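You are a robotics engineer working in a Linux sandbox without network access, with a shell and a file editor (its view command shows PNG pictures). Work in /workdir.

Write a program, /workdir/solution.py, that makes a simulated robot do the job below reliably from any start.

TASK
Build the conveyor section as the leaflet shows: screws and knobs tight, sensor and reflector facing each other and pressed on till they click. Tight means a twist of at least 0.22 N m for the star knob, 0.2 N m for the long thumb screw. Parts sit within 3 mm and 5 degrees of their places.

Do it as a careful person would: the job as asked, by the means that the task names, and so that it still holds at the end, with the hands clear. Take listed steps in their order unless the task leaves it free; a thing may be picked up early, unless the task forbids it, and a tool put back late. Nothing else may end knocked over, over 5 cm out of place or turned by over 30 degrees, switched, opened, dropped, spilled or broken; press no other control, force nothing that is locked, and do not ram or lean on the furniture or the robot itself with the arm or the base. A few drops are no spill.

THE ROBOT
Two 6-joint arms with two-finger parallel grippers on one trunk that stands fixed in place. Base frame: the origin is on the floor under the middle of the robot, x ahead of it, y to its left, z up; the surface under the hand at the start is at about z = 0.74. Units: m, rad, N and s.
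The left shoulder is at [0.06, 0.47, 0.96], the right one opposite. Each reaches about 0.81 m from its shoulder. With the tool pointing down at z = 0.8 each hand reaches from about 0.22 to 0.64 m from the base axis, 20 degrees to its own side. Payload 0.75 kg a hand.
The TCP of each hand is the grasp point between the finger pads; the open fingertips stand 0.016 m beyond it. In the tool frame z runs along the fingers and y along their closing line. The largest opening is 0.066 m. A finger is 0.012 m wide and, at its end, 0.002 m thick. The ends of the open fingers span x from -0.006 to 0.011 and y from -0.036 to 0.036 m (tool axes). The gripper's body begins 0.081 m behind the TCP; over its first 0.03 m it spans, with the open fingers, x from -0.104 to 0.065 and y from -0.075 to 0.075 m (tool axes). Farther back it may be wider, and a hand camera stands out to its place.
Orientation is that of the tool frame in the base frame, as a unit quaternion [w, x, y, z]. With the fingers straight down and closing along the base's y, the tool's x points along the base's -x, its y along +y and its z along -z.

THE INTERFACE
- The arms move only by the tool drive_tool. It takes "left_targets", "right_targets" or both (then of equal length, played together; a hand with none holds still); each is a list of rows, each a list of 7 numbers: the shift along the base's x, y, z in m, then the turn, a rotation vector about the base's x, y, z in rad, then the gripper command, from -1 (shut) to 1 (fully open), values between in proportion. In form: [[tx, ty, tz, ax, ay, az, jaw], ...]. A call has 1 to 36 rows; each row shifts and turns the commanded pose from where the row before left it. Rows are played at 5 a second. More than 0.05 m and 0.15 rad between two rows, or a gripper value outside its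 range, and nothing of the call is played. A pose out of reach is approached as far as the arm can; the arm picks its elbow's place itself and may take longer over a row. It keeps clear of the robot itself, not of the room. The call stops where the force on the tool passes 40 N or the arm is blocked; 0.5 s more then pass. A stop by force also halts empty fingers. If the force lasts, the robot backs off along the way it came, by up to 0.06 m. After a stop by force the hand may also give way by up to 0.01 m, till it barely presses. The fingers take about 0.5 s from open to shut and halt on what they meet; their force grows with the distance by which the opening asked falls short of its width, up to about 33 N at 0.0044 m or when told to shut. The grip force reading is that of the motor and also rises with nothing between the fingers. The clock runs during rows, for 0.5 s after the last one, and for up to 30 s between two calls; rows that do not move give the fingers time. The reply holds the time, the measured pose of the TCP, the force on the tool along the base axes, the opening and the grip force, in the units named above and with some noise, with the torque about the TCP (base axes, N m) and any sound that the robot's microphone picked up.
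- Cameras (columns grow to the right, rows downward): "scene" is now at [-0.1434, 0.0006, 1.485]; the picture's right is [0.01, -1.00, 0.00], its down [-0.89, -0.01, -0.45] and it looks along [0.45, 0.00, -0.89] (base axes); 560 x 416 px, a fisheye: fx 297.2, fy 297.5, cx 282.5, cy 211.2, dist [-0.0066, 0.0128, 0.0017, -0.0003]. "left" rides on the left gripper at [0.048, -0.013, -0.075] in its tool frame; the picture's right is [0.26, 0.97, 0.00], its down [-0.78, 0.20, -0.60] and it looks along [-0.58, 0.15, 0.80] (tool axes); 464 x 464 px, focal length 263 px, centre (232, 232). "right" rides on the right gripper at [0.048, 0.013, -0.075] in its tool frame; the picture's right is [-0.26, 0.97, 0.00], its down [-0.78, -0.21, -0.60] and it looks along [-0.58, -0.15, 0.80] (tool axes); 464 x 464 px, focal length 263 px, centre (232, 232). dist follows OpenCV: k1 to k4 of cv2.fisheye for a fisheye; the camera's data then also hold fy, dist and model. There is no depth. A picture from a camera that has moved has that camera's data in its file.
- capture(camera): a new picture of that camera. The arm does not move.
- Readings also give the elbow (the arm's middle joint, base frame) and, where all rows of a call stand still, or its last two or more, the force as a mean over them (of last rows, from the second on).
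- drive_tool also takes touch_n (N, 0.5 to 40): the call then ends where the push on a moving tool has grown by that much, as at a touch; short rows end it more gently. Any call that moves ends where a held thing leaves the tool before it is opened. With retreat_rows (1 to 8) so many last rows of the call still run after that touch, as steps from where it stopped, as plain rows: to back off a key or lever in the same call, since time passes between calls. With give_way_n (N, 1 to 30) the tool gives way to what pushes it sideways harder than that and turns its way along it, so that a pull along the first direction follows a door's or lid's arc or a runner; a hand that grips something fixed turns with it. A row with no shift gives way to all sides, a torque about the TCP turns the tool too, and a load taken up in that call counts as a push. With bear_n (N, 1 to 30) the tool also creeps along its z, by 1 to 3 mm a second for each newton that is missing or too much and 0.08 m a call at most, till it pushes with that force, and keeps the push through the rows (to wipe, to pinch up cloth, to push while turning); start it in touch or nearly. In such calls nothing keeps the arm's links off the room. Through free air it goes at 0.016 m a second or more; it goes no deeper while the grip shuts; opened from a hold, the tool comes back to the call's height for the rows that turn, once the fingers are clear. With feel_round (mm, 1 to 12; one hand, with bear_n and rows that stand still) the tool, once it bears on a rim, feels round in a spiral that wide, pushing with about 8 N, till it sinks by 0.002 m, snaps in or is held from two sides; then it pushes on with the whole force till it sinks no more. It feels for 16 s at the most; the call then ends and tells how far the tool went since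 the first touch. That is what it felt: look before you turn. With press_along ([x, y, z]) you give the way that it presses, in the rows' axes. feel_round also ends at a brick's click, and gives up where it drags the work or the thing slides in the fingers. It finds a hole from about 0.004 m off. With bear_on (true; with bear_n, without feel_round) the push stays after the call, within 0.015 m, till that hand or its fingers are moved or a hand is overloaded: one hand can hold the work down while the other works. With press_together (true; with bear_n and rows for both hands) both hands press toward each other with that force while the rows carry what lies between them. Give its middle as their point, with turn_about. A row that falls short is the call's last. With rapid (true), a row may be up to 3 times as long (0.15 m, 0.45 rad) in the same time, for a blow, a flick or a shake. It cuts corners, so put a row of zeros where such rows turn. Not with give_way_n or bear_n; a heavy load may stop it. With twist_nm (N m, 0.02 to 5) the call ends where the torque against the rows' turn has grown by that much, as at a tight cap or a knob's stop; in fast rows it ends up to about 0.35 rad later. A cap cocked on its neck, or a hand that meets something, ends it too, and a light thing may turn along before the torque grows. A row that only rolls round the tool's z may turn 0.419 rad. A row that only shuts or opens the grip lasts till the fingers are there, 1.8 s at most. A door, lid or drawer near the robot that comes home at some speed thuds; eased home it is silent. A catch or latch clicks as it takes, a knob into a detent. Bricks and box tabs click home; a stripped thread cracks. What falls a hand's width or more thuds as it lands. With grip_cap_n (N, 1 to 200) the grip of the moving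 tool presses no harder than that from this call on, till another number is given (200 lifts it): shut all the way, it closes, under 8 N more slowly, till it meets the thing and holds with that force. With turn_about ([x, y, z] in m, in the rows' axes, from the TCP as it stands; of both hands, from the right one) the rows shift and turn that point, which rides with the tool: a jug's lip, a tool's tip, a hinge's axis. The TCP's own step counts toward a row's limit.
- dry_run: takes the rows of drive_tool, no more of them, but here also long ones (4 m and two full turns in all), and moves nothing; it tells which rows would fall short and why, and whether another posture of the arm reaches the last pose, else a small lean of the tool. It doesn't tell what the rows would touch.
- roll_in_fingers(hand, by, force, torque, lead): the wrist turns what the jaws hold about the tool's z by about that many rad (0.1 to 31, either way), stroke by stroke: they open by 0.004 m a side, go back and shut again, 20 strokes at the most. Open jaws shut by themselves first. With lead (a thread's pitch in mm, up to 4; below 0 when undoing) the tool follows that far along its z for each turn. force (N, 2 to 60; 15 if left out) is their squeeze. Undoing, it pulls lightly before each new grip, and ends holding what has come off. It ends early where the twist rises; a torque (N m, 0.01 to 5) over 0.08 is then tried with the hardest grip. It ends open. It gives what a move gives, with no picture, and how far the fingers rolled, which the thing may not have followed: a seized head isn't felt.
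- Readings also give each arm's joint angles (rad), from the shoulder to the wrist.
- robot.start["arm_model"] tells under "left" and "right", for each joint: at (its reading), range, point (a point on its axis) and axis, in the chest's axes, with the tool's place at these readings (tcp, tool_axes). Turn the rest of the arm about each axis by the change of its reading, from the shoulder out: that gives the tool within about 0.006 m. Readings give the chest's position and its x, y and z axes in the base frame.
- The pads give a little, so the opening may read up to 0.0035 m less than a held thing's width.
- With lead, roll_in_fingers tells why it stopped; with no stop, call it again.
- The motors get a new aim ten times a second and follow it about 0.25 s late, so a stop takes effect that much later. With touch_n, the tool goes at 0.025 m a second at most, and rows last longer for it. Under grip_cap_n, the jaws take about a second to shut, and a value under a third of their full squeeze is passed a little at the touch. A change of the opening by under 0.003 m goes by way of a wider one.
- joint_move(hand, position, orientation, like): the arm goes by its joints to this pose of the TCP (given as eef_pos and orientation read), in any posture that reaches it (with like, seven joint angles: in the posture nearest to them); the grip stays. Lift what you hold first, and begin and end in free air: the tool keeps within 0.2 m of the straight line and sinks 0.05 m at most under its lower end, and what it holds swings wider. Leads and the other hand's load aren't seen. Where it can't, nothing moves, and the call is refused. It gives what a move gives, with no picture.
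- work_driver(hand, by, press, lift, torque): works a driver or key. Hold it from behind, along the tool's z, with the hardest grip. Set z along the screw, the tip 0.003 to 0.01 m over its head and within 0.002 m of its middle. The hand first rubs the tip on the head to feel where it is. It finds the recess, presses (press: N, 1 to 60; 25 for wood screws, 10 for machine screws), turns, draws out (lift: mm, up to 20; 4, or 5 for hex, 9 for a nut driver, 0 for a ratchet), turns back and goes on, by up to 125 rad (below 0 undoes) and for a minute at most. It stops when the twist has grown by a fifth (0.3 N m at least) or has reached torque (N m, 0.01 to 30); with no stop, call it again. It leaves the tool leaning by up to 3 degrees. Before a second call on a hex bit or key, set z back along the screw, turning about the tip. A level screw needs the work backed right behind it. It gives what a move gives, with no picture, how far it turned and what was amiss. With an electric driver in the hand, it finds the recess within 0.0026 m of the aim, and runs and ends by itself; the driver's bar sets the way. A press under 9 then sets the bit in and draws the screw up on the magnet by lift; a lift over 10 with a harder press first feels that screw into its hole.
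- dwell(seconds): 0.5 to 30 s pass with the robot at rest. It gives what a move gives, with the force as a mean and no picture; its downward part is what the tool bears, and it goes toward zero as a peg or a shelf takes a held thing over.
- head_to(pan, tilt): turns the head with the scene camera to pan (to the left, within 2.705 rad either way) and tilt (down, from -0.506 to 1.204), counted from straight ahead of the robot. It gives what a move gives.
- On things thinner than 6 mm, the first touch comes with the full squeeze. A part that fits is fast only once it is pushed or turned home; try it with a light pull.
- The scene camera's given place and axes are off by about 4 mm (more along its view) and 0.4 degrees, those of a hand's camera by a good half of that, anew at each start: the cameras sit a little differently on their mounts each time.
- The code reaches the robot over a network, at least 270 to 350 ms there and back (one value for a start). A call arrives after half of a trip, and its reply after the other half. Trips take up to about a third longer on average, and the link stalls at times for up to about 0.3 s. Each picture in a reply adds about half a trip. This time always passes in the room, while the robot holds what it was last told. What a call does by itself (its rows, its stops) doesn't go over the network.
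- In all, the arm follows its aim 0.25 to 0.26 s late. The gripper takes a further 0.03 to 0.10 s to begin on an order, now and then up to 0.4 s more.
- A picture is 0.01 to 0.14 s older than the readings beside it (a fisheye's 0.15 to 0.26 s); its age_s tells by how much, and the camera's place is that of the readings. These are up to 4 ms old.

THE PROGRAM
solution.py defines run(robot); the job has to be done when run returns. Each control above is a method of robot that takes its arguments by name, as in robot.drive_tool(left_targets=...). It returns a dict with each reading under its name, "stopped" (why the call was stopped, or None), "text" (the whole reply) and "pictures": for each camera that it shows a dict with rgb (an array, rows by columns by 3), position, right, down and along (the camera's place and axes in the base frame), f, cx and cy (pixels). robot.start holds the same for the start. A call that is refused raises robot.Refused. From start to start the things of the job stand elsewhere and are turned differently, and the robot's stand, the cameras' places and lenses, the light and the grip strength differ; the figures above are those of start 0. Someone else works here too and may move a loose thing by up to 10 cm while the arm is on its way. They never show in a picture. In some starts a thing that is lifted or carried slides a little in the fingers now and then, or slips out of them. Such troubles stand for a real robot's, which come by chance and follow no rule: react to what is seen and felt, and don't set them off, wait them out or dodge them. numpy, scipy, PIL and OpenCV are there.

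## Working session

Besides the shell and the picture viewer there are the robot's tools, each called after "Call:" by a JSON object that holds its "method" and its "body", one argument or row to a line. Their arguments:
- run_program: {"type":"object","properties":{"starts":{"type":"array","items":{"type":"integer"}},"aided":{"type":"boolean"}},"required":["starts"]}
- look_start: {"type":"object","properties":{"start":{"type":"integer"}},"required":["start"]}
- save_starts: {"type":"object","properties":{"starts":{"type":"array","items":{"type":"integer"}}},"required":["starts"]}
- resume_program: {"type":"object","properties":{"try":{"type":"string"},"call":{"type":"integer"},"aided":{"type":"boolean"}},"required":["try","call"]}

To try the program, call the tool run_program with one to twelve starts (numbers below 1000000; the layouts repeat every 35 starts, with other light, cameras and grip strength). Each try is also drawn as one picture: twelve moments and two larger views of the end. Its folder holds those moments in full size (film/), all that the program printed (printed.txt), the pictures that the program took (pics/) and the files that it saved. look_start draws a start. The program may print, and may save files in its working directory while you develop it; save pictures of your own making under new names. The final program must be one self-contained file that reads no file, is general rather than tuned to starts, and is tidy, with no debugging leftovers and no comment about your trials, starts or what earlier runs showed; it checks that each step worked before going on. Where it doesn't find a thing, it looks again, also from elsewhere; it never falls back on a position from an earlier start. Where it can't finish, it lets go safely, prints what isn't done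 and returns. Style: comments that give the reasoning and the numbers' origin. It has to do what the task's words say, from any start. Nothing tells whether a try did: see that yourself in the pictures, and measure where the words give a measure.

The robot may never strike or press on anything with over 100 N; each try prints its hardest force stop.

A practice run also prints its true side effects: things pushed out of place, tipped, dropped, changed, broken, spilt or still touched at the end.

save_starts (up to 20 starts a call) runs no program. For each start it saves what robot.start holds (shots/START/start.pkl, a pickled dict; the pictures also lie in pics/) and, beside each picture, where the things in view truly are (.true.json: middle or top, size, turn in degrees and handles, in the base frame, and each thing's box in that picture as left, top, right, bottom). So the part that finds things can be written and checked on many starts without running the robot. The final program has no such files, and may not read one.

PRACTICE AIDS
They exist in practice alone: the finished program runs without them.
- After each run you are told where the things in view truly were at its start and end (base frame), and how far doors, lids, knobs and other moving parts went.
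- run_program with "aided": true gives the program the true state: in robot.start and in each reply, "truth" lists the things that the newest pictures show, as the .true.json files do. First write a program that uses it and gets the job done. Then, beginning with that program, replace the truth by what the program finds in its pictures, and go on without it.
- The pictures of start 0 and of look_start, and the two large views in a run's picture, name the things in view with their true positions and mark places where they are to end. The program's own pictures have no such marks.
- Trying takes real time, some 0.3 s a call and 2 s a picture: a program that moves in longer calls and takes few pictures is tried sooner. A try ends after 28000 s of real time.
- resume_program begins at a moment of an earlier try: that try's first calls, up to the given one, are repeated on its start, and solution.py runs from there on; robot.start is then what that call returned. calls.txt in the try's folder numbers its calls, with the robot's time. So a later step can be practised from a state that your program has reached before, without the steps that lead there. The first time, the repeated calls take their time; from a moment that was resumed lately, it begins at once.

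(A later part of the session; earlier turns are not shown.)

```bash
cd /workdir && cut -c1-150 runs/040_start1046/log.txt | grep -v "slid?\|merit\|stock\|sweep\|guess" | head -120
```

```text
== checkpoint 432 starting the far thumb screw t=928
 932.1 p1 frame right score 0.55 n 532 [ 0.3  0.3 -0.2 -0.2 -0.2 -0. ]
 932.1 p2 seated end stop right score 0.72 n 178 [-2.1 -0.3 -0.2  0.3  0.  -0.7]
  stop off 4.9
 938.0 p3 frame right score 0.62 n 165 [ 0.3  0.1 -0.1 -0.  -0.2 -0. ]
 938.0 p4 seated thumb screw right score 0.73 n 123 [  1.2  -1.2  -1.7   3.6 -27.8  -0.5]
TROUBLE starting the far thumb screw the thumb screw has keeled over 
== checkpoint 441 fitting the far thumb screw t=946
shift thumb screw [ 0.32 -0.13  0.74] 0 right 1.83 7
 972.1 p5 thumb screw right score 0.75 n 126 [-0.1  1.5  1.2  0.  -0.3 -1.4]
  grip 24.8 of 25.0 [ 0.2  1.1  0.8  0.1 -0.2  0.1]
 984.0 p6 held thumb screw right score 0.56 n 113 [ 1.2 -1.3 -0.2 -0.6 -0.1 -1.1]
 991.0 p7 held thumb screw right score 0.60 n 113 [-0.8  1.1  0.5 -0.6 -0.1 -1.2]
  set down [-0.9 -0.  -3.6  0.  -0.7 -0.3]
1006.5 p8 frame right score 0.56 n 528 [-0.3 -0.4 -0.4 -0.2 -0.2 -0. ]
1006.5 p9 seated end stop right score 0.79 n 227 [-0.3 -0.3 -0.2  0.3 -0.  -0.2]
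  stop off 5.3
TROUBLE fitting the far thumb screw the end stop lies 5.3 mm off its holes 
== checkpoint 474 fitting the end stop t=1014
1016.0 p10 end stop right score 0.77 n 224 [-0.3  0.1  0.1  0.1 -0.   0.1]
plan end stop right 0.12 0 24
1021.2 p11 end stop right score 0.66 n 205 [ 0.6  0.2 -0.4 -0.5  0.1 -0.3]
  grip 11.4 of 12.0 [-0.1 -0.  -0.4 -0.1  0.  -0.1]
1031.3 p12 held end stop right score 0.61 n 163 [ 1.5 -0.   0.2 -0.4 -0.3  0.1]
1033.7 p13 held end stop right score 0.63 n 163 [ 1.5 -0.   0.2 -0.4 -0.3  0.1]
1033.7 p14 frame right score 0.87 n 18 [ 0.1  0.3  0.  -0.1 -0.   0. ]
  align [-0.1  0.1 -8.1  0.1 -0.1  0. ] lean 1
1036.9 p15 held end stop right score 0.63 n 163 [ 1.4 -0.   0.2 -0.4 -0.3  0. ]
1036.9 p16 frame right score 0.82 n 19 [ 0.1  0.5  0.  -0.1 -0.  -0. ]
  align [-0.1 -0.1 -6.1  0.1 -0.2  0. ] lean 0
   peck 0 [0. 0.] [ 1.3  1.5 -1.2  0.4 -0.3 -0.1]
   peck 1 [0. 0.] [-0.3 -0.1 -1.2  0.5 -0.3 -0.1]
1054.2 p17 frame right score 0.54 n 539 [ 0.1 -0.1 -0.2 -0.2 -0.2 -0. ]
1054.2 p18 seated end stop right score 0.83 n 222 [-1.5  0.2 -0.3  0.4 -0.  -0.2]
  stop off 1.5
  nudge [ 1.   0.7  2.9  0.3 -0.2 -0. ] [ 1.5 -0.2  0.  -0.  -0.   0.2]
   peck 0 [0. 0.] [ 1.4 -0.1 -0.3  0.2 -0.3 -0.1]
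   peck 1 [0. 0.] [-0.3 -0.9 -0.3  0.3 -0.1 -0. ]
   peck 2 [0. 0.] [-0.7 -0.3 -0.2  0.  -0.2  0. ]
1085.2 p19 frame right score 0.54 n 540 [ 0.2  0.3 -0.2 -0.2 -0.2 -0. ]
1085.2 p20 seated end stop right score 0.82 n 224 [ 0.4 -0.8 -0.4  0.4  0.   0.2]
  stop off 1.0
== checkpoint 519 fitting the far thumb screw t=1085
1087.4 p21 frame right score 0.52 n 543 [-0.2 -0.1 -0.3 -0.2 -0.2 -0. ]
1087.4 p22 seated end stop right score 0.80 n 224 [-0.  -0.1 -0.4  0.3  0.1  0. ]
  stop off 1.1
1091.7 p23 thumb screw right score 0.49 n 156 [-2.1  1.2 -1.7 -0.   0.7  2.8]
plan thumb screw right 4.14 -58 37
1096.2 p24 thumb screw right score 0.54 n 151 [-0.2  0.4 -0.5 -0.   0.1  0.3]
  grip 24.4 of 25.0 [-0.3 -0.4 -1.5  0.   0.1 -0.1]
1106.4 p25 held thumb screw right score 0.59 n 102 [ 1.   0.4  0.1 -0.2  0.3 -0.4]
1112.9 p26 held thumb screw right score 0.73 n 110 [ 0.9 -2.   1.8  0.9  1.5 -0.3]
1112.9 p27 frame right score 0.55 n 317 [ 0.8  0.3  0.9 -0.1  0.1 -0.1]
  align [ -1.5   3.4 -14.5  -0.9  -0.9  -0.1] lean 56
1116.3 p28 held thumb screw right score 0.74 n 110 [ 0.2  0.1  0.   0.1 -0.2  0.1]
1116.3 p29 frame right score 0.58 n 292 [ 0.3  0.1  0.7 -0.1  0.  -0.1]
  align [ -1.2  -0.1 -10.6   0.2   0.1  -0. ] lean 56
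   peck 0 [0. 0.] [-0.3 -1.   2.2  0.1 -0.1  0.1]
  down [-0.2 -0.1 -0.4  0.1 -0.1  0.1] [ 1.1 -0.5  2. ]
  drawn [-0.35  0.75  0.  ] [-0.1 -0.1 -0.4  0.1  0.1 -0. ]
== checkpoint 547 starting the far thumb screw t=1130
1133.1 p30 frame right score 0.56 n 534 [-0.3 -0.2 -0.4 -0.2 -0.2  0. ]
1133.1 p31 seated end stop right score 0.76 n 177 [-0.5 -0.8  0.   0.3  0.  -0.9]
  stop off 2.1
1139.0 p32 frame right score 0.64 n 173 [ 0.2  0.3  0.1 -0.  -0.1  0. ]
1139.0 p33 seated thumb screw right score 0.63 n 98 [-2.2 -1.6 -1.  -3.6  0.3  0.1]
   straddle [-1.   0.2  0.4] lean [-2.6  -1.83 -0.  ] False
  drawn [0.18 2.09 0.  ] [-0.1 -1.9  0.  -0.3  0.2 -0.1]
   tug 0.4 8 [  4.4   7.3 -14.8]
== checkpoint 572 fitting the near thumb screw t=1169
1176.0 p34 frame right score 0.54 n 521 [-0.2 -0.1 -0.2 -0.2 -0.3 -0.1]
1176.0 p35 seated end stop right score 0.72 n 187 [ 0.2 -0.4  0.  -0.5  0.2  0.3]
  stop off 2.3
1180.4 p36 thumb screw right score 0.49 n 159 [ 3.1  0.2 -0.5  0.  -0.7  0.6]
shift thumb screw [ 0.3  -0.12  0.74] -45 right 1.53 21
1198.3 p37 thumb screw right score 0.53 n 137 [ 0.   0.5 -0.3 -0.  -1.1 -0.8]
  grip 24.8 of 25.0 [ 2.2 -0.9  0.8  0.3 -0.2 -0.5]
1209.8 p38 held thumb screw right score 0.53 n 101 [ 1.3  0.3  0.2  0.   0.1 -0.2]
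1214.1 p39 held thumb screw right score 0.62 n 102 [ 0.8 -0.6  0.2  0.   0.  -0.1]
  set down [ 0.4  1.  -0.9  0.2 -0.  -0. ]
1228.3 p40 thumb screw right score 0.54 n 146 [-2.2  2.  -0.8  1.   1.  -0.4]
plan thumb screw right 3.96 -52 37
1234.7 p41 thumb screw right score 0.46 n 149 [ 0.3  0.2 -0.1 -0.6 -0.5 -0.6]
  grip 25.0 of 25.0 [ 0.6  1.1  0.3  0.3 -0.   0.1]
1242.8 p42 held thumb screw right score 0.57 n 112 [ 0.1 -0.7 -0.4 -0.  -0.3  0.4]
1250.2 p43 held thumb screw right score 0.64 n 112 [ 0.3  0.7  0.3  0.4 -0.3  0.2]
1250.2 p44 frame right score 0.58 n 233 [ 0.1 -0.9 -0.8  0.1 -0.  -0.1]
  align [  2.3  -0.2 -13.6   0.4  -0.1  -0.2] lean 52
1252.6 p45 held thumb screw right score 0.63 n 112 [ 0.2  0.5  0.3  0.3 -0.2  0.2]
1252.6 p46 frame right score 0.57 n 228 [-0.2 -0.3 -0.5  0.1 -0.1 -0. ]
  align [ -0.6   0.9 -12.8   0.3  -0.    0.1] lean 52
   peck 0 [0. 0.] [ 0.3  1.   7.7  0.7  0.2 -0.2]
1259.4 p47 held thumb screw right score 0.71 n 113 [-0.   0.8  0.6  0.3 -0.1  0.1]
   peck 1 [ 0.   -1.25] [ 1.1  0.2  7.8  0.5  0.  -0.4]
1266.1 p48 held thumb screw right score 0.72 n 113 [-0.1  0.5  0.6 -0.1  0.  -0. ]
   peck 2 [0.   1.25] [-0.6  1.4  7.8  0.7  0.2 -0.2]
1272.8 p49 held thumb screw right score 0.77 n 116 [ 0.8 -4.  -0.1 -5.5 -1.  -0.3]
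   peck 3 [-1.25  0.  ] [-1.2  1.   7.   0.7  0.1 -0.7]
1279.7 p50 held thumb screw right score 0.72 n 113 [ 0.  -1.4  0.4  0.   0.1 -0. ]
   peck 4 [1.25 0.  ] [ 3.1 -0.2  2.3  0.2 -0.2 -0.2]
  down [ 0.3  0.3 -0.3  0.4 -0.2 -0.1] [-6.2 -4.1  4.4]
  drawn [0.01 1.88 0.  ] [-1.6  1.9 -0.6  0.1  0.2  0.4]
== checkpoint 645 starting the near thumb screw t=1295
1299.0 p51 frame right score 0.54 n 517 [ 0.1 -0.1 -0.3 -0.2 -0.2  0. ]
1299.0 p52 seated end stop right score 0.65 n 154 [ 0.9 -0.   0.2 -0.4  0.1  0.9]
  stop off 2.6
1305.0 p53 frame right score 0.65 n 143 [ 0.2 -0.4 -0.1  0.  -0.1  0. ]
1305.0 p54 seated thumb screw right score 0.62 n 94 [-1.4  1.7 -0.8 -0.8  0.1 -0. ]
   straddle [-0.4 -0.5  0.9] lean [0. 0. 0.] False
  drawn [-0.9   2.48  0.  ] [ 2.1 -0.1  0.8  0.1 -0.2 -0.1]
   tug 0.4 8 [  4.3   5.5 -15.3]
== checkpoint 667 tightening the far thumb screw t=1334
```

```bash
cd /workdir; ls; wc -l src/p*.py; cat mk.sh; cat dev/modes.py; cat /tmp/m.py
```

```text
dev
mk.sh
old
pics
runs
shots
solution.py
src
start0
   141 src/p1_math.py
   346 src/p2_vision.py
   223 src/p3_parts.py
   255 src/p4_overview.py
   359 src/p5_robot.py
   339 src/p6_bench.py
   331 src/p7_hands.py
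   600 src/p8_job.py
  2594 total
#!/bin/bash
# mk.sh out extra...
out=$1; shift
cat /workdir/src/p*.py /workdir/dev/dbg.py "$@" > $out
START=int(os.getcwd().rpartition('start')[2]) if 'start' in os.getcwd() else -1
exec(MODES)
_lp=leaflet_places
def leaflet_places(far): return [p for p in _lp(far) if p.kind not in SKIP]
_ck=checkpoint
def checkpoint(job,tag=''):
    _ck(job,tag)
    if job.rig.last['t']>TMAX: raise SystemExit
_run=run
def run(robot):
    try: _run(robot)
    except SystemExit: print('time is up')
_ck2=checkpoint
def checkpoint(job,tag=''):
    _ck2(job,tag)
    if globals().get('LAST') and LAST in tag: raise SystemExit
MODES="""SKIP=(); COLLECT=False; TMAX=1500; LAST='tightening'; CK='/workdir/runs/038_start1046/ck432.pkl'"""
_ck3=None
```

```bash
cd /workdir; grep -n "say(\|\.note(\|checkpoint(\|Counted(" src/p*.py | wc -l; grep -n "say(\|\.note(\|checkpoint(\|Counted(" src/p*.py | cut -c1-170
```

```text
39
src/p5_robot.py:114:        say("   mount", self.side, "%.2f" % self.mount_score, mmdeg(gap(self.mount, self.told_mount)))
src/p5_robot.py:256:            say("     bear %.3f %.2f" % (self.joints()[5] - start, self.twist()), mmdeg(gap(self.tool(), gripped))[:2])
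src/p5_robot.py:269:        say("   tug %.1f" % (gap(self.tool(), low)[2] / MM), up, self.reading("wrist_force"))
src/p6_bench.py:161:            self.rig.note("scene frame", sight.view, frame, Thing(BASE, frame.T))
src/p6_bench.py:180:        rig.note("frame", view, found, None)
src/p6_bench.py:228:        self.rig.note("stock", view, Fit(None), None)
src/p6_bench.py:236:                say("   merit %.2f" % max(merits), kind.name, carry(found.T, kind.shape.middle)[:2], "score %.2f" % found.score)
src/p6_bench.py:257:                        say("guess", kind.name, guess[:2, 3], "%.2f" % sight.tint(kind, guess))
src/p6_bench.py:261:                    say("sweep", x, y, [k.name for k in kinds if self.missing(k)])
src/p6_bench.py:275:        self.rig.note(thing.name, view, found, thing)
src/p6_bench.py:307:        self.rig.note("hunt " + kind.name, view, found, Thing(kind, found.T)) if found.count else None
src/p7_hands.py:149:            say("  sink %.1f" % (sink / MM), mmdeg(gap(arm.tool(), goal)))
src/p7_hands.py:155:        say("  grip %.1f of %.1f" % (reading / MM, grasp.width / MM), mmdeg(gap(arm.tool(), goal)))
src/p7_hands.py:190:        say("   slid? %.2f %.2f" % (found.score, slid.score), slid.count, slid.count and mmdeg(gap(inv(view.tool) @ slid.T, arm.gripped)))
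src/p7_hands.py:193:        self.rig.note("held " + thing.name, view, found, thing)
src/p7_hands.py:227:        say("  set down", mmdeg(gap(arm.tool() @ arm.held, goal)))
src/p7_hands.py:248:            say("shift", thing.name, T[:3, 3], "%.0f" % (heading(T) / DEG), plan.arm.side, "%.2f" % plan.cost, len(tried))
src/p7_hands.py:290:        say("plan", thing.name, plan.arm.side, "%.2f" % plan.cost, plan.grasp.lean, "%.0f" % (plan.opening / MM))
src/p7_hands.py:322:    say("   holes %.2f" % holes.score, holes.count)
src/p8_job.py:110:                    say("   lead %.0f" % (lead / MM), arm.side, "%.1f" % total)
src/p8_job.py:113:        say("pull", "%.1f" % best[0], best[1].side, best[2][:3, 3], F[:2, 3], "to", best[3][-1][:2, 3], "%.0f" % (heading(best[3][-1]) / DEG), self.awkw
src/p8_job.py:144:            say("  pulled", stopped, mmdeg(gap(arm.tool(), poses[-1] @ grasp)), arm.reading("wrist_force"))
src/p8_job.py:153:        say("  frame", self.rig.frame[:2, 3], "%.1f" % (heading(self.rig.frame) / DEG), self.awkwardness(self.rig.frame, self.owners()))
src/p8_job.py:202:            say("  align", mmdeg(gap(seen @ seat, arm.tool() @ arm.held)), "lean %.0f" % (angle_between(goal[:3, 2], -EZ) / DEG))
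src/p8_job.py:225:            say("   peck", k, aim / MM, mmdeg(gap(arm.tool(), goal)))
src/p8_job.py:245:                    say("  down", mmdeg(gap(arm.tool(), goal)), arm.reading("wrist_force"))
src/p8_job.py:271:            self.rig.note("seated " + thing.name, view, found, thing)
src/p8_job.py:332:            say("  nudge", mmdeg(gap(arm.tool(), grip)), mmdeg(gap(F @ seat, F @ thing.seat)))
src/p8_job.py:344:        say("  stop off %.1f" % (off / MM))
src/p8_job.py:364:        say("  drawn", off / MM, mmdeg(gap(arm.tool(), goal)))
src/p8_job.py:389:                say("   knob", stopped, mmdeg(gap(arm.tool(), goal))[:3], arm.held[:2, 3] / MM, self.rig.heard.strip())
src/p8_job.py:408:        say("  eye", self.rig.heard.split(), "%.1f" % (turn / DEG))
src/p8_job.py:453:        say("   straddle", mmdeg(gap(arm.tool(), upright(lean)))[:3], "lean", lean / MM, ready)
src/p8_job.py:497:            say("%6.1f stroke" % self.rig.last["t"], stroke, "w %.1f" % (arm.width() / MM), "turned %.2f" % (arm.joints()[5] - start), "%.2f" % arm.twis
src/p8_job.py:511:        say("  tight, left %.1f" % ((thing.seat[2, 3] - home) / MM))
src/p8_job.py:568:            checkpoint(self, name)
src/p8_job.py:573:                say("TROUBLE", name, trouble, "" if isinstance(trouble, Trouble) else __import__("traceback").format_exc())
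src/p8_job.py:583:                        say("TROUBLE then", further)
src/p8_job.py:599:    robot = Counted(robot)
```

```bash
cd /workdir; sed -n 1,300p src/p8_job.py
```

```text
# ---------------------------------------------------------------- the job

# seat: the part's pose on the frame, as in the leaflet. entry: how far above it the part first meets its hole's rim.
Place = namedtuple("Place", "name kind seat entry")
# head: how high it is gripped. travel: from the thread's first turn till it is home. twist: what the task asks.
Thread = namedtuple("Thread", "head width travel twist")
THREADS = {SCREW: Thread(0.065, 0.025, 0.0076, 0.2), KNOB: Thread(0.0195, 0.035, 0.0085, 0.22)}
PITCH = 1.25 * MM  # both threads are M8
STROKE = 2.85  # the wrist turns from minus to plus this angle
UPRIGHT_REACH = 0.582
STIFFNESS = 80  # of the joints, in N m per rad
RAIL_TOP = WALL_TOP + 22


def leaflet_places(far):
    """All places in the leaflet's order. far is the sign of the frame's y on the side away from the robot."""
    across = rot(EZ * 90 * DEG)
    sides = ((far, "far"), (-far, "near"))
    places = [Place(f"roller {k + 1}", ROLLER, at(x, 0, AXLE_Z, across), 0.0143) for k, x in enumerate(SLOTS[::far])]
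    places += [Place("end stop", STOP, at(HOLE_X, 0, PLATE_TOP), 0)]
    places += [Place(f"{name} thumb screw", SCREW, at(HOLE_X, m * HOLE_Y, PLATE_TOP), 0.008) for m, name in sides]
    places += [Place(f"{name} rail", RAIL, at(STUD, m * WALL_Y, WALL_TOP), 0.034) for m, name in sides]
    places += [Place(f"{name} star knob", KNOB, at(STUD, m * WALL_Y, STUD_TOP - 1.5), 0.0015) for m, name in sides]
    eyes = {-1: Place("light sensor", SENSOR, at(SENSOR_PIN, -WALL_Y, RAIL_TOP, across), 0.012),
            1: Place("reflector", REFLECTOR, at(SENSOR_PIN, WALL_Y, RAIL_TOP, across.T), 0.012)}
    return places + [eyes[m] for m, _ in sides]


def dragged(F, site, step):
    """The frame's poses while a point of it is drawn by step over the table. It turns about its centre of
    friction, 20 mm toward the end plate, like a body whose feet are 0.15 m from there (fitted to trial pulls)."""
    poses = [F]
    for _ in range(5):
        centre = carry(F, (0.02, 0, 0))
        n = np.cross(EZ, carry(F, site) - centre)
        slide = step / 5 - n * (n @ step / 5) / (0.15 ** 2 + n @ n)
        F = shifted(swivelled(F, centre, EZ * (n @ slide) / 0.15 ** 2), slide)
        poses.append(F)
    return poses


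def drag_force(poses, grasp):
    """The frame begins to slide at 15 to 19 N."""
    return 15 * unit((poses[-1] @ grasp - poses[0] @ grasp)[:3, 3])


class Job(Hands):
    def __init__(self, robot):
        super().__init__(Rig(robot))
        self.places, self.fitted = [], {}  # the fitted parts go by their places' names
        self.stalls = dict.fromkeys(SIGN, 0)  # how often each arm has failed to move the frame
        self.slack = 0.001  # how far a screw or knob may be beyond UPRIGHT_REACH
        self.hunts = 0  # counted so that each looks from other sides

    # -- step 1: the frame

    def awkwardness(self, F, owners):
        """What a pose of the frame costs in handovers, and how far the screws and knobs are beyond an upright hand."""
        points = carry(F, [place.seat[:3, 3] for place in self.places])[:, :2]
        reach = np.array([np.linalg.norm(points - arm.shoulder[:2], axis=1) for arm in self.arms])
        own = reach[owners, np.arange(len(points))]
        turned = np.array([place.kind in (SCREW, KNOB) for place in self.places])
        limits = np.array([UPRIGHT_REACH if place.kind is KNOB else 0.68 for place in self.places])
        return ramp(own - limits, -0.03, 0).sum(), reach.min(0)[turned].max() - UPRIGHT_REACH

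    def plan_pull(self):
        """The pull that brings the screws and studs within reach of an upright hand with the least ado:
        (arm, grasp, the frame's poses on the way, the loose parts that have to go first)."""
        F = self.rig.frame
        loose = [t for t in self.things if t.seat is None]
        fixed = GRID[self.blocked() | cells_under((t.shape, t.T) for t in loose if not t.kind.grasps)][::3]
        fixed = fixed[(np.abs(fixed - F[:2, 3]) < (0.4, 0.45)).all(1)]
        fixed = fixed[(np.abs((fixed - F[:2, 3]) @ F[:2, :2]) > FRAME.bounds[1][:2] + 0.008).any(1)]
        skins = [(t, carry(t.T, t.shape.skin)[:, :2]) for t in loose if t.kind.grasps]

        def touches(poses, points, margin):
            return any((np.abs((points - T[:2, 3]) @ T[:2, :2]) < FRAME.bounds[1][:2] + margin).all(1).any() for T in poses)

        owners = self.owners()
        wall = -WALL_Y * np.sign(F[0, 1])
        options = []
        for u, dx, dy in product((-123, -73, -23, 27, 77, 108), np.arange(-0.24, 0.03, 0.01), np.arange(-0.18, 0.181, 0.012)):
            site = np.array([u, wall, 35]) * MM  # the pads are below the slots
            poses = dragged(F, site, np.array([dx, dy, 0]))
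            handovers, beyond = self.awkwardness(poses[-1], owners)
            askew = abs(wrap(2 * heading(poses[-1]) + math.pi)) / 2
            options.append((handovers + 200 * max(beyond + 0.012, 0) + 10 * (beyond > -0.005) + 8 * math.hypot(dx, dy) + 6 * askew, site, poses))
        best = (np.inf,)
        for cost, site, poses in sorted(options, key=lambda o: o[0]):
            if cost > best[0]:
                break
            if touches(poses[1:], fixed, 0.007):
                continue
            in_way = [t for t, points in skins if touches(poses[1:], points, 0.008)
                      or touches(poses[-1:], points, 0.075 if t.kind is RAIL else 0.015)]  # room for the hand
            cost += sum(1.5 + 4 * (t.kind is ROLLER) for t in in_way) + 1.5 * touches(poses[-1:], fixed, 0.018)
            for arm, yaw, lean in product(self.arms, (0, 180), range(-42, 43, 7)) if cost < best[0] else ():
                R = rot(EZ * yaw * DEG) @ DOWN @ rot(EY * lean * DEG)
                grasp = pose(R, site - R @ PAD)
                strains = [strain(arm, raised(T @ grasp, up)) for T in (F, poses[-1]) for up in (0, 0.04)]
                if None in strains:
                    continue
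                J = forward(arm.shoulder, inverse(arm.shoulder, F @ grasp))[1][:3]
                lead = norm(J @ J.T @ drag_force(poses, grasp)) / STIFFNESS  # at 60 mm the arm counts as blocked
                total = cost + 0.5 * max(strains) + 25 * lead + 200 * max(lead - 0.04, 0) + 3 * self.stalls[arm.side]
                solids = [(t.shape, t.T) for t in self.things if t not in in_way] + [(FRAME, F)]
                if total < best[0] and cramp(F @ grasp, 0.04, solids) < 0.65:
                    best = (total, arm, grasp, poses, in_way)
                    say("   lead %.0f" % (lead / MM), arm.side, "%.1f" % total)
        if len(best) == 1 or self.awkwardness(best[3][-1], owners)[1] > self.awkwardness(F, owners)[1] - 0.003:
            raise Trouble("there is no room to bring the frame within reach")
        say("pull", "%.1f" % best[0], best[1].side, best[2][:3, 3], F[:2, 3], "to", best[3][-1][:2, 3], "%.0f" % (heading(best[3][-1]) / DEG), self.awkwardness(best[3][-1], owners), [t.name for t in best[4]])
        return best[1:]

    def owners(self):
        """For each place, the index of the arm on whose side its part lies. Rails can go to either side."""
        owners = []
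        for place in self.places:
            ys = [t.centre[1] for t in self.things if t.kind is place.kind]
            owners.append(int(np.mean(ys) < 0) if ys and place.kind is not RAIL else 0)
        return owners

    def pull(self, arm, grasp, poses):
        self.use(arm)
        arm.set_jaws(0.04)
        self.go(arm, raised(poses[0] @ grasp, 0.045))
        seen = self.sight_frame(self.look(arm))
        if seen is None:
            raise Trouble("the frame is no longer where it was")
        arm.settle(raised(seen @ grasp, 0.045), 0.002)
        stopped = arm.move(seen @ grasp, 0.06)
        if stopped or abs(arm.grip(0) - 0.021) > 0.005:
            raise Trouble("the fingers did not get hold of the frame's wall")
        arm.grip_width = arm.width()
        # The soft joints have to be aimed ahead to bring up the force, and further if the frame still falls short.
        force = drag_force(poses, grasp)
        stops = [inverse(arm.shoulder, T @ grasp) for T in poses]
        aims = stops[:1] + [q + force @ forward(arm.shoulder, q)[1][:3] / STIFFNESS for q in stops]
        for _ in range(2):
            path = [a + (b - a) * s for a, b in zip(aims, aims[1:]) for s in np.arange(1, 5) / 4]
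            stopped = arm.follow(path + path[-1:], free=False)
            short = gap(poses[-1] @ grasp, arm.tool())[:3] @ unit(force)
            say("  pulled", stopped, mmdeg(gap(arm.tool(), poses[-1] @ grasp)), arm.reading("wrist_force"))
            self.stalls[arm.side] += bool(stopped)
            if stopped or short < 0.008:
                break
            aims = [aims[-1], inverse(arm.shoulder, shifted(forward(arm.shoulder, aims[-1])[0], short * unit(force)))]
        reached = min(poses, key=lambda T: norm(gap(arm.tool(), T @ grasp)[:3]))
        self.rig.frame_moved(0.009, 0.05, shifted(reached, gap(arm.tool(), reached @ grasp)[:3] * (1, 1, 0)))
        self.let_go(arm, 0.05 * EZ)
        self.check_frame()
        say("  frame", self.rig.frame[:2, 3], "%.1f" % (heading(self.rig.frame) / DEG), self.awkwardness(self.rig.frame, self.owners()))

    def way_later(self, kind, T, F, limit=6.0):
        """A way to take a part up from T when its turn comes, with the frame standing at F; None if it is hemmed in."""
        built = takewhile(lambda place: place.kind is not kind, self.places)
        station = Station(kind, T, [(FRAME, F)] + [(place.kind.shape, F @ place.seat) for place in built], True)
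        return next(filter(None, (station.way(arm, grasp, limit) for grasp in kind.grasps for arm in self.arms)), None)

    def bring_frame_near(self):
        """Screws and knobs can only be turned by an upright hand, which does not reach as far as the frame stands."""
        self.slack = 0.006  # it is not pulled at again for what the arm's reach has to spare
        for _ in range(5):
            if self.awkwardness(self.rig.frame, self.owners())[1] < 0:
                return
            arm, grasp, poses, in_way = self.plan_pull()
            end = shifted(poses[-1], 0.008 * unit(drag_force(poses, grasp)))  # a pull may go that much too far
            in_way += [t for t in self.things if t.seat is None and t.kind not in (ROLLER, BLOCK, LEAFLET) and t not in in_way
                       and norm(t.centre - end[:3, 3]) < 0.3 and not self.way_later(t.kind, t.T, end)]
            for thing in sorted(in_way, key=lambda t: t.centre[0]):
                self.inspect(thing)
                goal = poses[-1] @ next(p.seat for p in self.places if p.kind is thing.kind)
                places = self.free_places(thing, swept(poses, 0.02))
                # It goes where the hand that will fit it reaches with ease, or else the hand that is nearest.
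                if not any(self.shift(thing, [(cost + 3 * max(abs(norm(T[:2, 3] - hand.shoulder[:2]) - 0.39) - 0.09, 0)
                                               + 0.3 * norm(T[:2, 3] - thing.centre[:2]), T) for cost, T in places],
                                      lambda start, limit: self.way_later(start.kind, start.T, end, limit), 6)
                           for hand in (self.nearest_arm(goal[:3, 3]), self.nearest_arm(thing.centre))):
                    raise Trouble(f"no place was found to put the {thing.name} out of the way")
            self.pull(arm, grasp, poses)
        raise Trouble("the frame could not be brought within reach")

    # -- steps 2 to 7: what all parts have in common

    def align(self, arm, seat, rise):
        """Holds the part over its seat, seeing both in one picture. Gives the tool's pose for the part when seated."""
        goal, checked = None, False
        for _ in range(4):
            if goal is None:
                self.go(arm, raised(self.rig.frame @ seat @ inv(arm.held), rise + 0.004))
            seen = self.sight_frame(self.see_held(arm))
            if seen is None and not checked:
                self.rig.frame_moved(0.006, 0.02)
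                self.go(arm, viewpoint(arm, self.rig.frame[:3, 3], 0.3))
                if self.sight_frame(self.see_held(arm)) is None:
                    raise Trouble("the frame is no longer where it was")
                goal, checked = None, True
                continue
            seen = self.rig.frame if seen is None else seen
            last, goal = goal, seen @ seat @ inv(arm.held)
            say("  align", mmdeg(gap(seen @ seat, arm.tool() @ arm.held)), "lean %.0f" % (angle_between(goal[:3, 2], -EZ) / DEG))
            arm.settle(raised(goal, rise + 0.002 * (last is None)), 0.7 * MM, 2)
            if last is not None and norm(gap(goal, last)[:3]) < 1.2 * MM:
                break
        if goal is None:
            raise Trouble("the frame could not be made out")
        return goal

    def landings(self, arm, goal, entry, count, within=np.inf, doubt=1.2 * MM):
        """Sets the held part down on its rim again and again, and yields the goal under the tool and the height over it.
        The joints stick, so it lands a millimetre or so off its aim and cannot be slid. The readings tell where it
        landed, and the next aim is the likeliest spot that is left. Only landings within a distance
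        of their aim are yielded; that distance grows by a tenth each time."""
        steps = np.arange(-6, 6.1, 0.25) * MM
        spots = np.stack(np.meshgrid(steps, steps), -1).reshape(-1, 2)
        odds, bias = np.exp(-0.5 * (spots ** 2).sum(1) / doubt ** 2), np.zeros(2)
        for k in range(count):
            aim = spots[np.argmax(odds)]
            target = shifted(goal, np.r_[aim + bias, entry])
            stopped = arm.follow([inverse(arm.shoulder, raised(target, z * MM)) for z in (4, 4, 2, 0, -2.5, -5, -6.5)], free=False)
            if stopped or not arm.holds():
                raise Trouble(f"the {arm.thing.name} could not be set down ({stopped or 'it slipped'})")
            spot, height = np.split(gap(arm.tool(), goal)[:3], [2])
            say("   peck", k, aim / MM, mmdeg(gap(arm.tool(), goal)))
            if norm(aim - spot) < within * (1 + 0.1 * k):
                yield shifted(goal, np.r_[spot, 0]), height[0]
                if arm.thing.kind is SCREW:
                    # Its tip stays at the aim while the pressed arm gives sideways, so it swings by a degree in the fingers.
                    seated, spot = goal @ arm.held, aim
                    arm.move(raised(goal, entry + 0.005), free=False)
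                    self.see_held(arm, 0.01)
                    goal = seated @ inv(arm.held)
                    arm.settle(raised(goal, entry + 0.005), 0.7 * MM, 2)
                odds *= 1 - 0.85 * np.exp(-0.5 * ((spots - spot) ** 2).sum(1) / (0.7 * MM) ** 2)
            bias += 0.4 * (aim - spot)

    def insert(self, arm, seat, entry):
        """Gets the held part into its holes and down on its seat. Gives the tool's pose there."""
        # A screw that has swung far in the fingers is better gripped anew.
        for count, doubt in ((6, 1.4), (7, 2.1)) if arm.thing.kind is SCREW else ((10, 1.2), (16, 2.1), (24, 3.0)):
            for goal, height in self.landings(arm, self.align(arm, seat, entry + 0.003), entry, count, doubt=doubt * MM):
                if height < entry - 0.0027:
                    arm.move(raised(goal, -0.003), 0.03, free=False)
                    say("  down", mmdeg(gap(arm.tool(), goal)), arm.reading("wrist_force"))
                    if gap(arm.tool(), goal)[2] < 0.003 and arm.holds():
                        return goal
                    break
            arm.move(raised(goal, entry + 0.006), 0.04, free=False)
            arm.reset_aim()
            self.rig.frame_moved(0.0015, 0.005)
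        raise Trouble(f"the {arm.thing.name} would not go into its place")

    def see_seated(self, arm, thing, seat, distances=(0, 0.2, 0.25)):
        """Measures a released part against the frame in one picture; gives its pose on the frame.
        A distance of 0 is the look from where the hand is."""
        thing.seat = seat
        self.rig.frame_moved(0.001, 0.003)
        for distance in distances:
            view = self.look_at(thing.kind, self.rig.frame @ seat, distance, arm) if distance else self.look(arm)
            seen = self.sight_frame(view)
            thing.T = (self.rig.frame if seen is None else seen) @ seat
            starts, tilt = spins(thing.T, EZ, thing.kind.lobes), 2
            if thing.kind is STOP:  # it lies flat, but may have slid
                starts, tilt = starts + search(view, thing.shape, thing.T, 0.012, np.arange(-15, 16, 3) * DEG), 0.5
            if thing.kind is SCREW and not thing.caught:  # it can lean by 27 degrees in the stop's hole
                leans = [swivelled(thing.T, carry(thing.T, (0, 0, 0.004)), rot(EZ * turn) @ EX * lean * DEG)
                         for lean in range(4, 33, 4) for turn in np.arange(0, 2 * math.pi, 4 / lean)]
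                starts += best_slides([view], thing.shape, leans, cube(1.5, 1.5), 14)
            found = max((fit(view, thing.shape, T, spread((2.5, 2.5, 1), (tilt, tilt, 4))) for T in starts), key=lambda f: f.score)
            self.rig.note("seated " + thing.name, view, found, thing)
            if seen is None:
                self.check_frame()
            elif found.score > 0.5 * arm.keenness:
                return seat @ inv(thing.T) @ found.T
        return seat if thing.caught else self.lose(thing)

    def fit_part(self, place):
        goal = self.rig.frame @ place.seat
        for screw in self.spare_parts(SCREW) if place.kind in (STOP, SCREW) else ():
            if norm(screw.centre - carry(self.rig.frame, np.array([HOLE_X, 0, PLATE_TOP + 50]) * MM)) < 0.075:
                self.take_out(screw)
        if place.kind is SCREW:
            self.check_stop(self.fitted["end stop"])
        spare = sorted(self.spare_parts(place.kind), key=lambda t: norm(t.centre - goal[:3, 3]))[:2]
        # A roller for a slot that its hand cannot reach is passed on by way of a nearer slot.
        earlier = [self.fitted[p.name] for p in self.places[:self.places.index(place)] if p.kind is place.kind is ROLLER]
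        relays = earlier * (self.nearest_arm(spare[0].centre) is not self.nearest_arm(goal[:3, 3]))
        thing = next((t for t in spare + relays if self.plan(self.station(t), self.station(t, goal), place.kind is KNOB, 5)), spare[0])
        self.unfit(thing)
        arm = self.fetch(thing, place.seat, upright=place.kind is KNOB)
        seat = inv(self.rig.frame) @ self.best_goal(arm, self.rig.frame @ place.seat)
        {STOP: self.lay_stop, SCREW: self.stand_screw, KNOB: self.start_knob,
         SENSOR: self.press_on, REFLECTOR: self.press_on}.get(place.kind, self.drop_in)(arm, thing, seat, place.entry)
        self.fitted[place.name] = thing

    def unfit(self, thing):
        self.fitted = {name: t for name, t in self.fitted.items() if t is not thing}

    def spare_parts(self, kind):
```

```bash
cd /workdir; sed -n 300,600p src/p8_job.py
```

```text
    def spare_parts(self, kind):
        return [t for t in self.things if t.kind is kind and t not in self.fitted.values()]

    # -- and what is their own

    def drop_in(self, arm, thing, seat, entry):
        """Rollers and rails."""
        self.insert(arm, seat, entry)
        self.let_go(arm)
        self.see_seated(arm, thing, seat)

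    def lay_stop(self, arm, thing, seat, entry):
        """Nothing guides the stop, and in the hand it hides the frame from the camera. So it is laid down and
        measured from above. The same grip then errs in the same way, and can move it by just what is amiss."""
        goal = self.align(arm, seat, 0.004)
        for chances in (2, 1, 0):
            next(self.landings(arm, goal, entry, 14, 0.6 * MM), None)
            reading = arm.told_joints()
            self.let_go(arm)
            thing.seat = seat
            if self.check_stop(thing, 8 * MM if chances else 3 * MM) < 1.5 * MM or not chances:
                return
            grip, F = forward(arm.shoulder, reading + arm.offset)[0], self.rig.frame
            self.use(arm)
            arm.set_jaws(arm.grip_width + SPARE)
            self.go(arm, backed(grip, 0.03))
            arm.settle(backed(grip, 0.03))
            arm.move(grip, 0.05)
            arm.settle(grip, 1.2 * MM, 1)
            if abs(arm.grip(0) - arm.grip_width) > 0.002:
                raise Trouble("the fingers did not get hold of the end stop again")
            along = grip[:3, 0] * (1, 1, 0)  # the pads centre the stop between them, but do not shift it along them
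            say("  nudge", mmdeg(gap(arm.tool(), grip)), mmdeg(gap(F @ seat, F @ thing.seat)))
            goal = F @ seat @ inv(F @ thing.seat) @ shifted(grip, unit(along) * (unit(along) @ gap(arm.tool(), grip)[:3]))
            goal = at_height(goal, arm.tool()[2, 3])
            arm.thing, thing.seat = thing, None
            arm.move(raised(arm.tool(), 0.005), free=False)

    def check_stop(self, stop, limit=3 * MM):
        """Gives how far the stop's holes are off their threads. Until a screw stands in it, it can be laid anew."""
        seat = at(HOLE_X, 0, PLATE_TOP)
        seen = self.see_seated(self.nearest_arm((self.rig.frame @ seat)[:3, 3]), stop, stop.seat, (0.18, 0.24, 0.21))
        stop.seat = flat(*seen[:2, 3], heading(seen), seat[2, 3])
        off = max(norm(carry(stop.seat, hole) - carry(seat, hole)) for hole in np.outer((-1, 1), EY) * HOLE_Y * MM)
        say("  stop off %.1f" % (off / MM))
        if off > limit and len(self.spare_parts(SCREW)) == 2:
            self.unfit(stop)
            raise Trouble(f"the end stop lies {off / MM:.1f} mm off its holes")
        return off

    def in_stop(self, seat):
        """A screw's seat, moved to where the stop's hole now is."""
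        hole = carry(self.fitted["end stop"].seat, (0, math.copysign(HOLE_Y * MM, seat[1, 3]), 0))
        return shifted(seat, (hole - seat[:3, 3]) * (1, 1, 0))

    def onto_thread(self, arm, goal, off):
        """Lowers a held screw or knob onto its thread, which is off from the goal by this much in the frame's axes.
        A screw draws the stop along; left a few millimetres off, that would let it keel over."""
        off = self.rig.frame[:3, :3] @ off
        if norm(off) > 1.2 * MM:
            goal = shifted(goal, off)
            arm.move(raised(arm.tool(), 0.002), free=False)
            arm.settle(raised(goal, 0.002), 0.7 * MM, 3)
        arm.move(raised(goal, -0.002), 0.03, free=False)
        say("  drawn", off / MM, mmdeg(gap(arm.tool(), goal)))

    def stand_screw(self, arm, thing, seat, entry):
        """The screw stands in the stop's hole until it is gripped anew from above."""
        self.onto_thread(arm, self.insert(arm, self.in_stop(seat), entry), gap(seat, self.in_stop(seat))[:3])
        self.let_go(arm, -0.035 * arm.tool()[:3, 2])
        thing.seat = seat

    def take_out(self, screw):
        """Lays a screw that stands badly in the stop, or has fallen on it, back on the bench."""
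        arm = self.nearest_arm(screw.centre)
        if not self.shift(screw, [(cost + abs(norm(T[:2, 3] - arm.shoulder[:2]) - 0.42) + 0.3 * norm(T[:2, 3] - screw.centre[:2]), T)
                                  for cost, T in self.free_places(screw, swept([self.rig.frame], 0.04))]):
            self.lose(screw)

    def start_knob(self, arm, thing, seat, entry):
        """The knob would fall off the stud, so it is held until a light pull shows that the thread has caught."""
        seat = min(spins(seat, EZ, range(0, 360, 4)),
                   key=lambda S: abs(inverse(arm.shoulder, self.rig.frame @ S @ inv(arm.held))[5] + STROKE - 0.1))
        for _ in range(2):
            goal = self.align(arm, seat, entry + 0.004)
            if norm(arm.held[:2, 3]) > 2.5 * MM or angle_between(arm.held[:3, 2], -EZ) > 3 * DEG:
                raise Trouble("the star knob has slid off the wrist's axis")
            for error in self.landings(arm, goal, entry, 8, 1.1 * MM):
                stopped = arm.roll(STROKE, twist_nm=0.3)
                say("   knob", stopped, mmdeg(gap(arm.tool(), goal))[:3], arm.held[:2, 3] / MM, self.rig.heard.strip())
                if not arm.tug():
                    arm.grip(arm.grip_width + SPARE)
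                    arm.thing, thing.seat, thing.caught = None, raised(seat, -PITCH), True
                    return
                arm.roll(inverse(arm.shoulder, goal)[5])
        raise Trouble("the star knob's thread would not catch")

    def press_on(self, arm, thing, seat, entry):
        """The sensor and the reflector. They are never pulled at, since a light pull takes them off again."""
        self.rig.heard = ""
        goal = self.insert(arm, seat, entry)
        for depth in (6, 10, 15):
            if "snap" not in self.rig.heard:
                arm.follow([inverse(arm.shoulder, raised(goal, -depth * MM))] * 2, free=False)
        if "snap" not in self.rig.heard:
            raise Trouble(f"the {thing.name} did not click")
        self.let_go(arm)
        turn = gap(self.see_seated(arm, thing, seat), seat)[5]
        say("  eye", self.rig.heard.split(), "%.1f" % (turn / DEG))
        if "pop" in self.rig.heard.rpartition("snap")[2] or abs(turn) > 4 * DEG:
            raise Trouble(f"the {thing.name} is not fast and square on its pin")

    def take_head(self, thing):
        """Grips the head of a screw or knob over its foot, with the wrist turned back for a stroke. Gives the arm."""
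        thread, arm = THREADS[thing.kind], self.nearest_arm((self.rig.frame @ thing.seat)[:3, 3], 0)
        self.use(arm)

        def upright(lean=np.zeros(3)):
            head = carry(self.rig.frame @ shifted(thing.seat, lean), (0, 0, thread.head))
            return pose(rot(EZ * (arm.azimuth(head) + STROKE)) @ DOWN, head + EZ * PAD[2])

        def round_head():
            off = gap(arm.tool(), upright())[:3]
            return norm(off[:2]) < 3 * MM and abs(off[2]) < 6 * MM

        lean, ready = np.zeros(3), False
        if round_head():
            arm.reset_aim()
            arm.grip(thread.width + SPARE)
            if gap(arm.tool(), upright())[2] < -2.5 * MM:  # much lower, the fingertips would sweep the stop's wall
                arm.move(at_height(arm.tool(), upright()[2, 3]))
            ready = round_head() and not arm.roll(-STROKE, twist_nm=0.3)
        if not ready:
            # Slipping fingers walk off sideways, and turning back there would sweep the frame along.
            if norm(gap(arm.tool(), upright())[:3]) < 0.025:
                arm.grip_width = OPEN
                self.let_go(arm, 0.03 * EZ)
            arm.set_jaws(thread.width + SPARE)
            self.go(arm, raised(upright(), 0.03))
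            seen = self.see_seated(arm, thing, thing.seat)
            lean = (carry(seen, (0, 0, thread.head)) - carry(thing.seat, (0, 0, thread.head))) * (1, 1, 0)
            if not thing.caught and norm(lean) > 12 * MM:
                self.unfit(thing)
                thing.seat = seen
                raise Trouble(f"the {thing.name} has keeled over")
            if thing.caught or norm(lean) < 3 * MM:  # that is as likely the camera's error, so the difference is split
                thing.seat, lean = shifted(thing.seat, lean / 2), np.zeros(3)
            arm.set_jaws(thread.width + SPARE)
            self.go(arm, raised(upright(lean), 0.03))
            arm.settle(raised(upright(lean), 0.03), 1.2 * MM, 2)
            if arm.move(upright(lean), 0.06):
                raise Trouble(f"the fingers met something on the way down to the {thing.name}")
        arm.settle(upright(lean), 1.5 * MM, 2)
        say("   straddle", mmdeg(gap(arm.tool(), upright(lean)))[:3], "lean", lean / MM, ready)
        arm.grip_width = arm.grip(0)
        if abs(arm.grip_width + 0.0015 - thread.width) > 0.005:
            raise Trouble(f"the grip on the {thing.name} closed to {arm.grip_width / MM:.0f} mm")
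        if lean.any():
            arm.move(upright(), 0.03, free=False)
        return arm

    def catch_thread(self, place):
        """Gives a screw or knob a turn, and a light pull to see that it has caught."""
        thing = self.fitted[place.name]
        for _ in range(3):
            over = at_height(pose(thing.seat[:3, :3], place.seat[:3, 3]), thing.seat[2, 3])
            if place.kind is SCREW:
                self.check_stop(self.fitted["end stop"])
                thing.seat = self.in_stop(over)
            off = gap(over, thing.seat)[:3]
            arm = self.take_head(thing)
            self.onto_thread(arm, arm.tool(), off)
            arm.roll(STROKE, twist_nm=0.16)
            turned = arm.tool()
            thing.seat, thing.caught = over, not arm.tug()
            if not thing.caught:
                arm.move(turned, 0.03, free=False)
            self.let_go(arm)
            if thing.caught:
                thing.seat = raised(thing.seat, -PITCH)
                return
        self.unfit(thing)
        raise Trouble(f"the {thing.name}'s thread would not catch")

    def tighten(self, place):
        """Turns a screw or knob stroke by stroke until the measured twist is over what the task asks."""
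        thing, thread = self.fitted[place.name], THREADS[place.kind]
        home, resists, twists = place.seat[2, 3] - thread.travel, False, [0.0]
        wanted = thread.twist + 0.08  # the reading's noise is 0.025 N m
        for stroke in range(18):
            arm = self.take_head(thing)
            start, gripped = arm.joints()[5], arm.tool()
            if not resists:
                # A stop comes a quarter of a second late, so the last turns are made slowly.
                step = 0.42 if thing.seat[2, 3] - home > 3 * MM else 0.12
                arm.follow([inverse(arm.shoulder, raised(gripped, -0.002))], free=False)
                resists = arm.roll(min(STROKE, start + 35.5 * step), step, twist_nm=0.16)
            say("%6.1f stroke" % self.rig.last["t"], stroke, "w %.1f" % (arm.width() / MM), "turned %.2f" % (arm.joints()[5] - start), "%.2f" % arm.twist(), mmdeg(gap(arm.tool(), gripped))[:3], arm.reading("wrist_force"), str(resists)[:40], self.rig.heard.strip())
            if arm.width() < thread.width - 0.007:
                raise Trouble(f"the fingers slid off the {thing.name}")
            if resists and norm(gap(arm.tool(), gripped)[:2]) < 3 * MM:
                twists.append(arm.bear_round(wanted))
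                resists = twists[-1] > 0.14
            thing.seat = raised(thing.seat, -min(PITCH * (arm.joints()[5] - start) / (2 * math.pi), thing.seat[2, 3] - home))
            if twists[-1] >= wanted or sum(twist >= thread.twist for twist in twists) == 2:  # or the grip bears no more
                break
        arm.grip_width = thread.width + 0.01
        self.let_go(arm)
        thing.caught = thing.tight = max(twists) >= thread.twist
        if not thing.tight:
            raise Trouble(f"the {thing.name} turns without getting tight")
        say("  tight, left %.1f" % ((thing.seat[2, 3] - home) / MM))

    # -- the order of things

    def prepare(self):
        for arm in self.arms:
            arm.reset_aim()
            self.park(arm)
        self.find_frame()
        from_head = self.rig.frame
        for arm in self.arms:
            self.calibrate(arm)
        self.head_fix = self.rig.frame @ inv(from_head)
        for thing in self.things:
            thing.T = self.head_fix @ thing.T
        self.places = leaflet_places(int(np.sign(self.rig.frame[0, 1])))
        self.seek(list(STOCK))

    def find_again(self, kinds):
        """A part that is not on the bench may have fallen on the frame."""
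        self.seek(kinds)
        self.hunts += 1
        for kind in kinds:
            spots = [self.lost_at.get(kind)] + list(carry(self.rig.frame, [(0.09, 0, 0), (-0.09, 0, 0)]))
            for spot in spots:
                if self.missing(kind) and spot is not None:
                    self.hunt(kind, spot, 0.6 * math.sin(2 * self.hunts))
        if any(self.missing(kind) for kind in kinds):
            raise Trouble("it was not found")

    def next_step(self):
        """The first thing in the leaflet's order that is not done: (its name, a method, its arguments), or None."""
        if not self.places:
            return "finding the parts", self.prepare, ()
        if lost := [kind for kind in STOCK if self.missing(kind) and kind is not BLOCK]:
            return f"looking for the {lost[0].name}", self.find_again, (lost,)
        self.fitted = {name: t for name, t in self.fitted.items() if t in self.things and t.seat is not None}
        loose = []
        for place, following in zip(self.places, self.places[1:] + self.places[:1]):
            if place.name not in self.fitted:
                if self.awkwardness(self.rig.frame, self.owners())[1] > self.slack:
                    return "bringing the frame near", self.bring_frame_near, ()
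                return f"fitting the {place.name}", self.fit_part, (place,)
            if place.kind in THREADS and not self.fitted[place.name].caught:
                return f"starting the {place.name}", self.catch_thread, (place,)
            loose += [place] * (not self.is_done(place))
            if loose and following.kind is not SCREW:  # the stop has to be free to shift till both screws have caught
                return f"tightening the {loose[0].name}", self.tighten, (loose[0],)
        return None

    def is_done(self, place):
        return place.name in self.fitted and (place.kind not in THREADS or self.fitted[place.name].tight)

    def work(self):
        failures = {}
        while step := self.next_step():
            name, method, arguments = step
            checkpoint(self, name)
            try:
                method(*arguments)
            except Exception as trouble:  # a freak picture that upsets the arithmetic is a trouble like any other
                print(f"While {name}: {trouble}.")
                say("TROUBLE", name, trouble, "" if isinstance(trouble, Trouble) else __import__("traceback").format_exc())
                failures[name] = failures.get(name, 0) + 1
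                for _ in range(3):
                    try:
                        self.recover()
                        if "frame" in str(trouble) and self.places:
                            self.check_frame()
                        break
                    except Trouble as further:
                        print(f"Then: {further}.")
                        say("TROUBLE then", further)
                if failures[name] == (3 if method == self.find_again else 7) or any(arm.thing for arm in self.arms):
                    break
        try:
            for arm in self.arms:
                if arm.thing:  # it is lowered till it rests on something
                    arm.move(at_height(arm.tool(), TABLE + 0.019), 0.05, free=False, touch_n=5)
                    self.let_go(arm)
            self.use(None)
        except Trouble as trouble:
            print(f"While drawing the arm back: {trouble}.")
        left = [place.name for place in self.places if not self.is_done(place)]
        print("The conveyor section is built." if self.places and not left else f"Not done: {', '.join(left) or 'anything'}.")


def run(robot):
    robot = Counted(robot)
    Job(robot).work()
```

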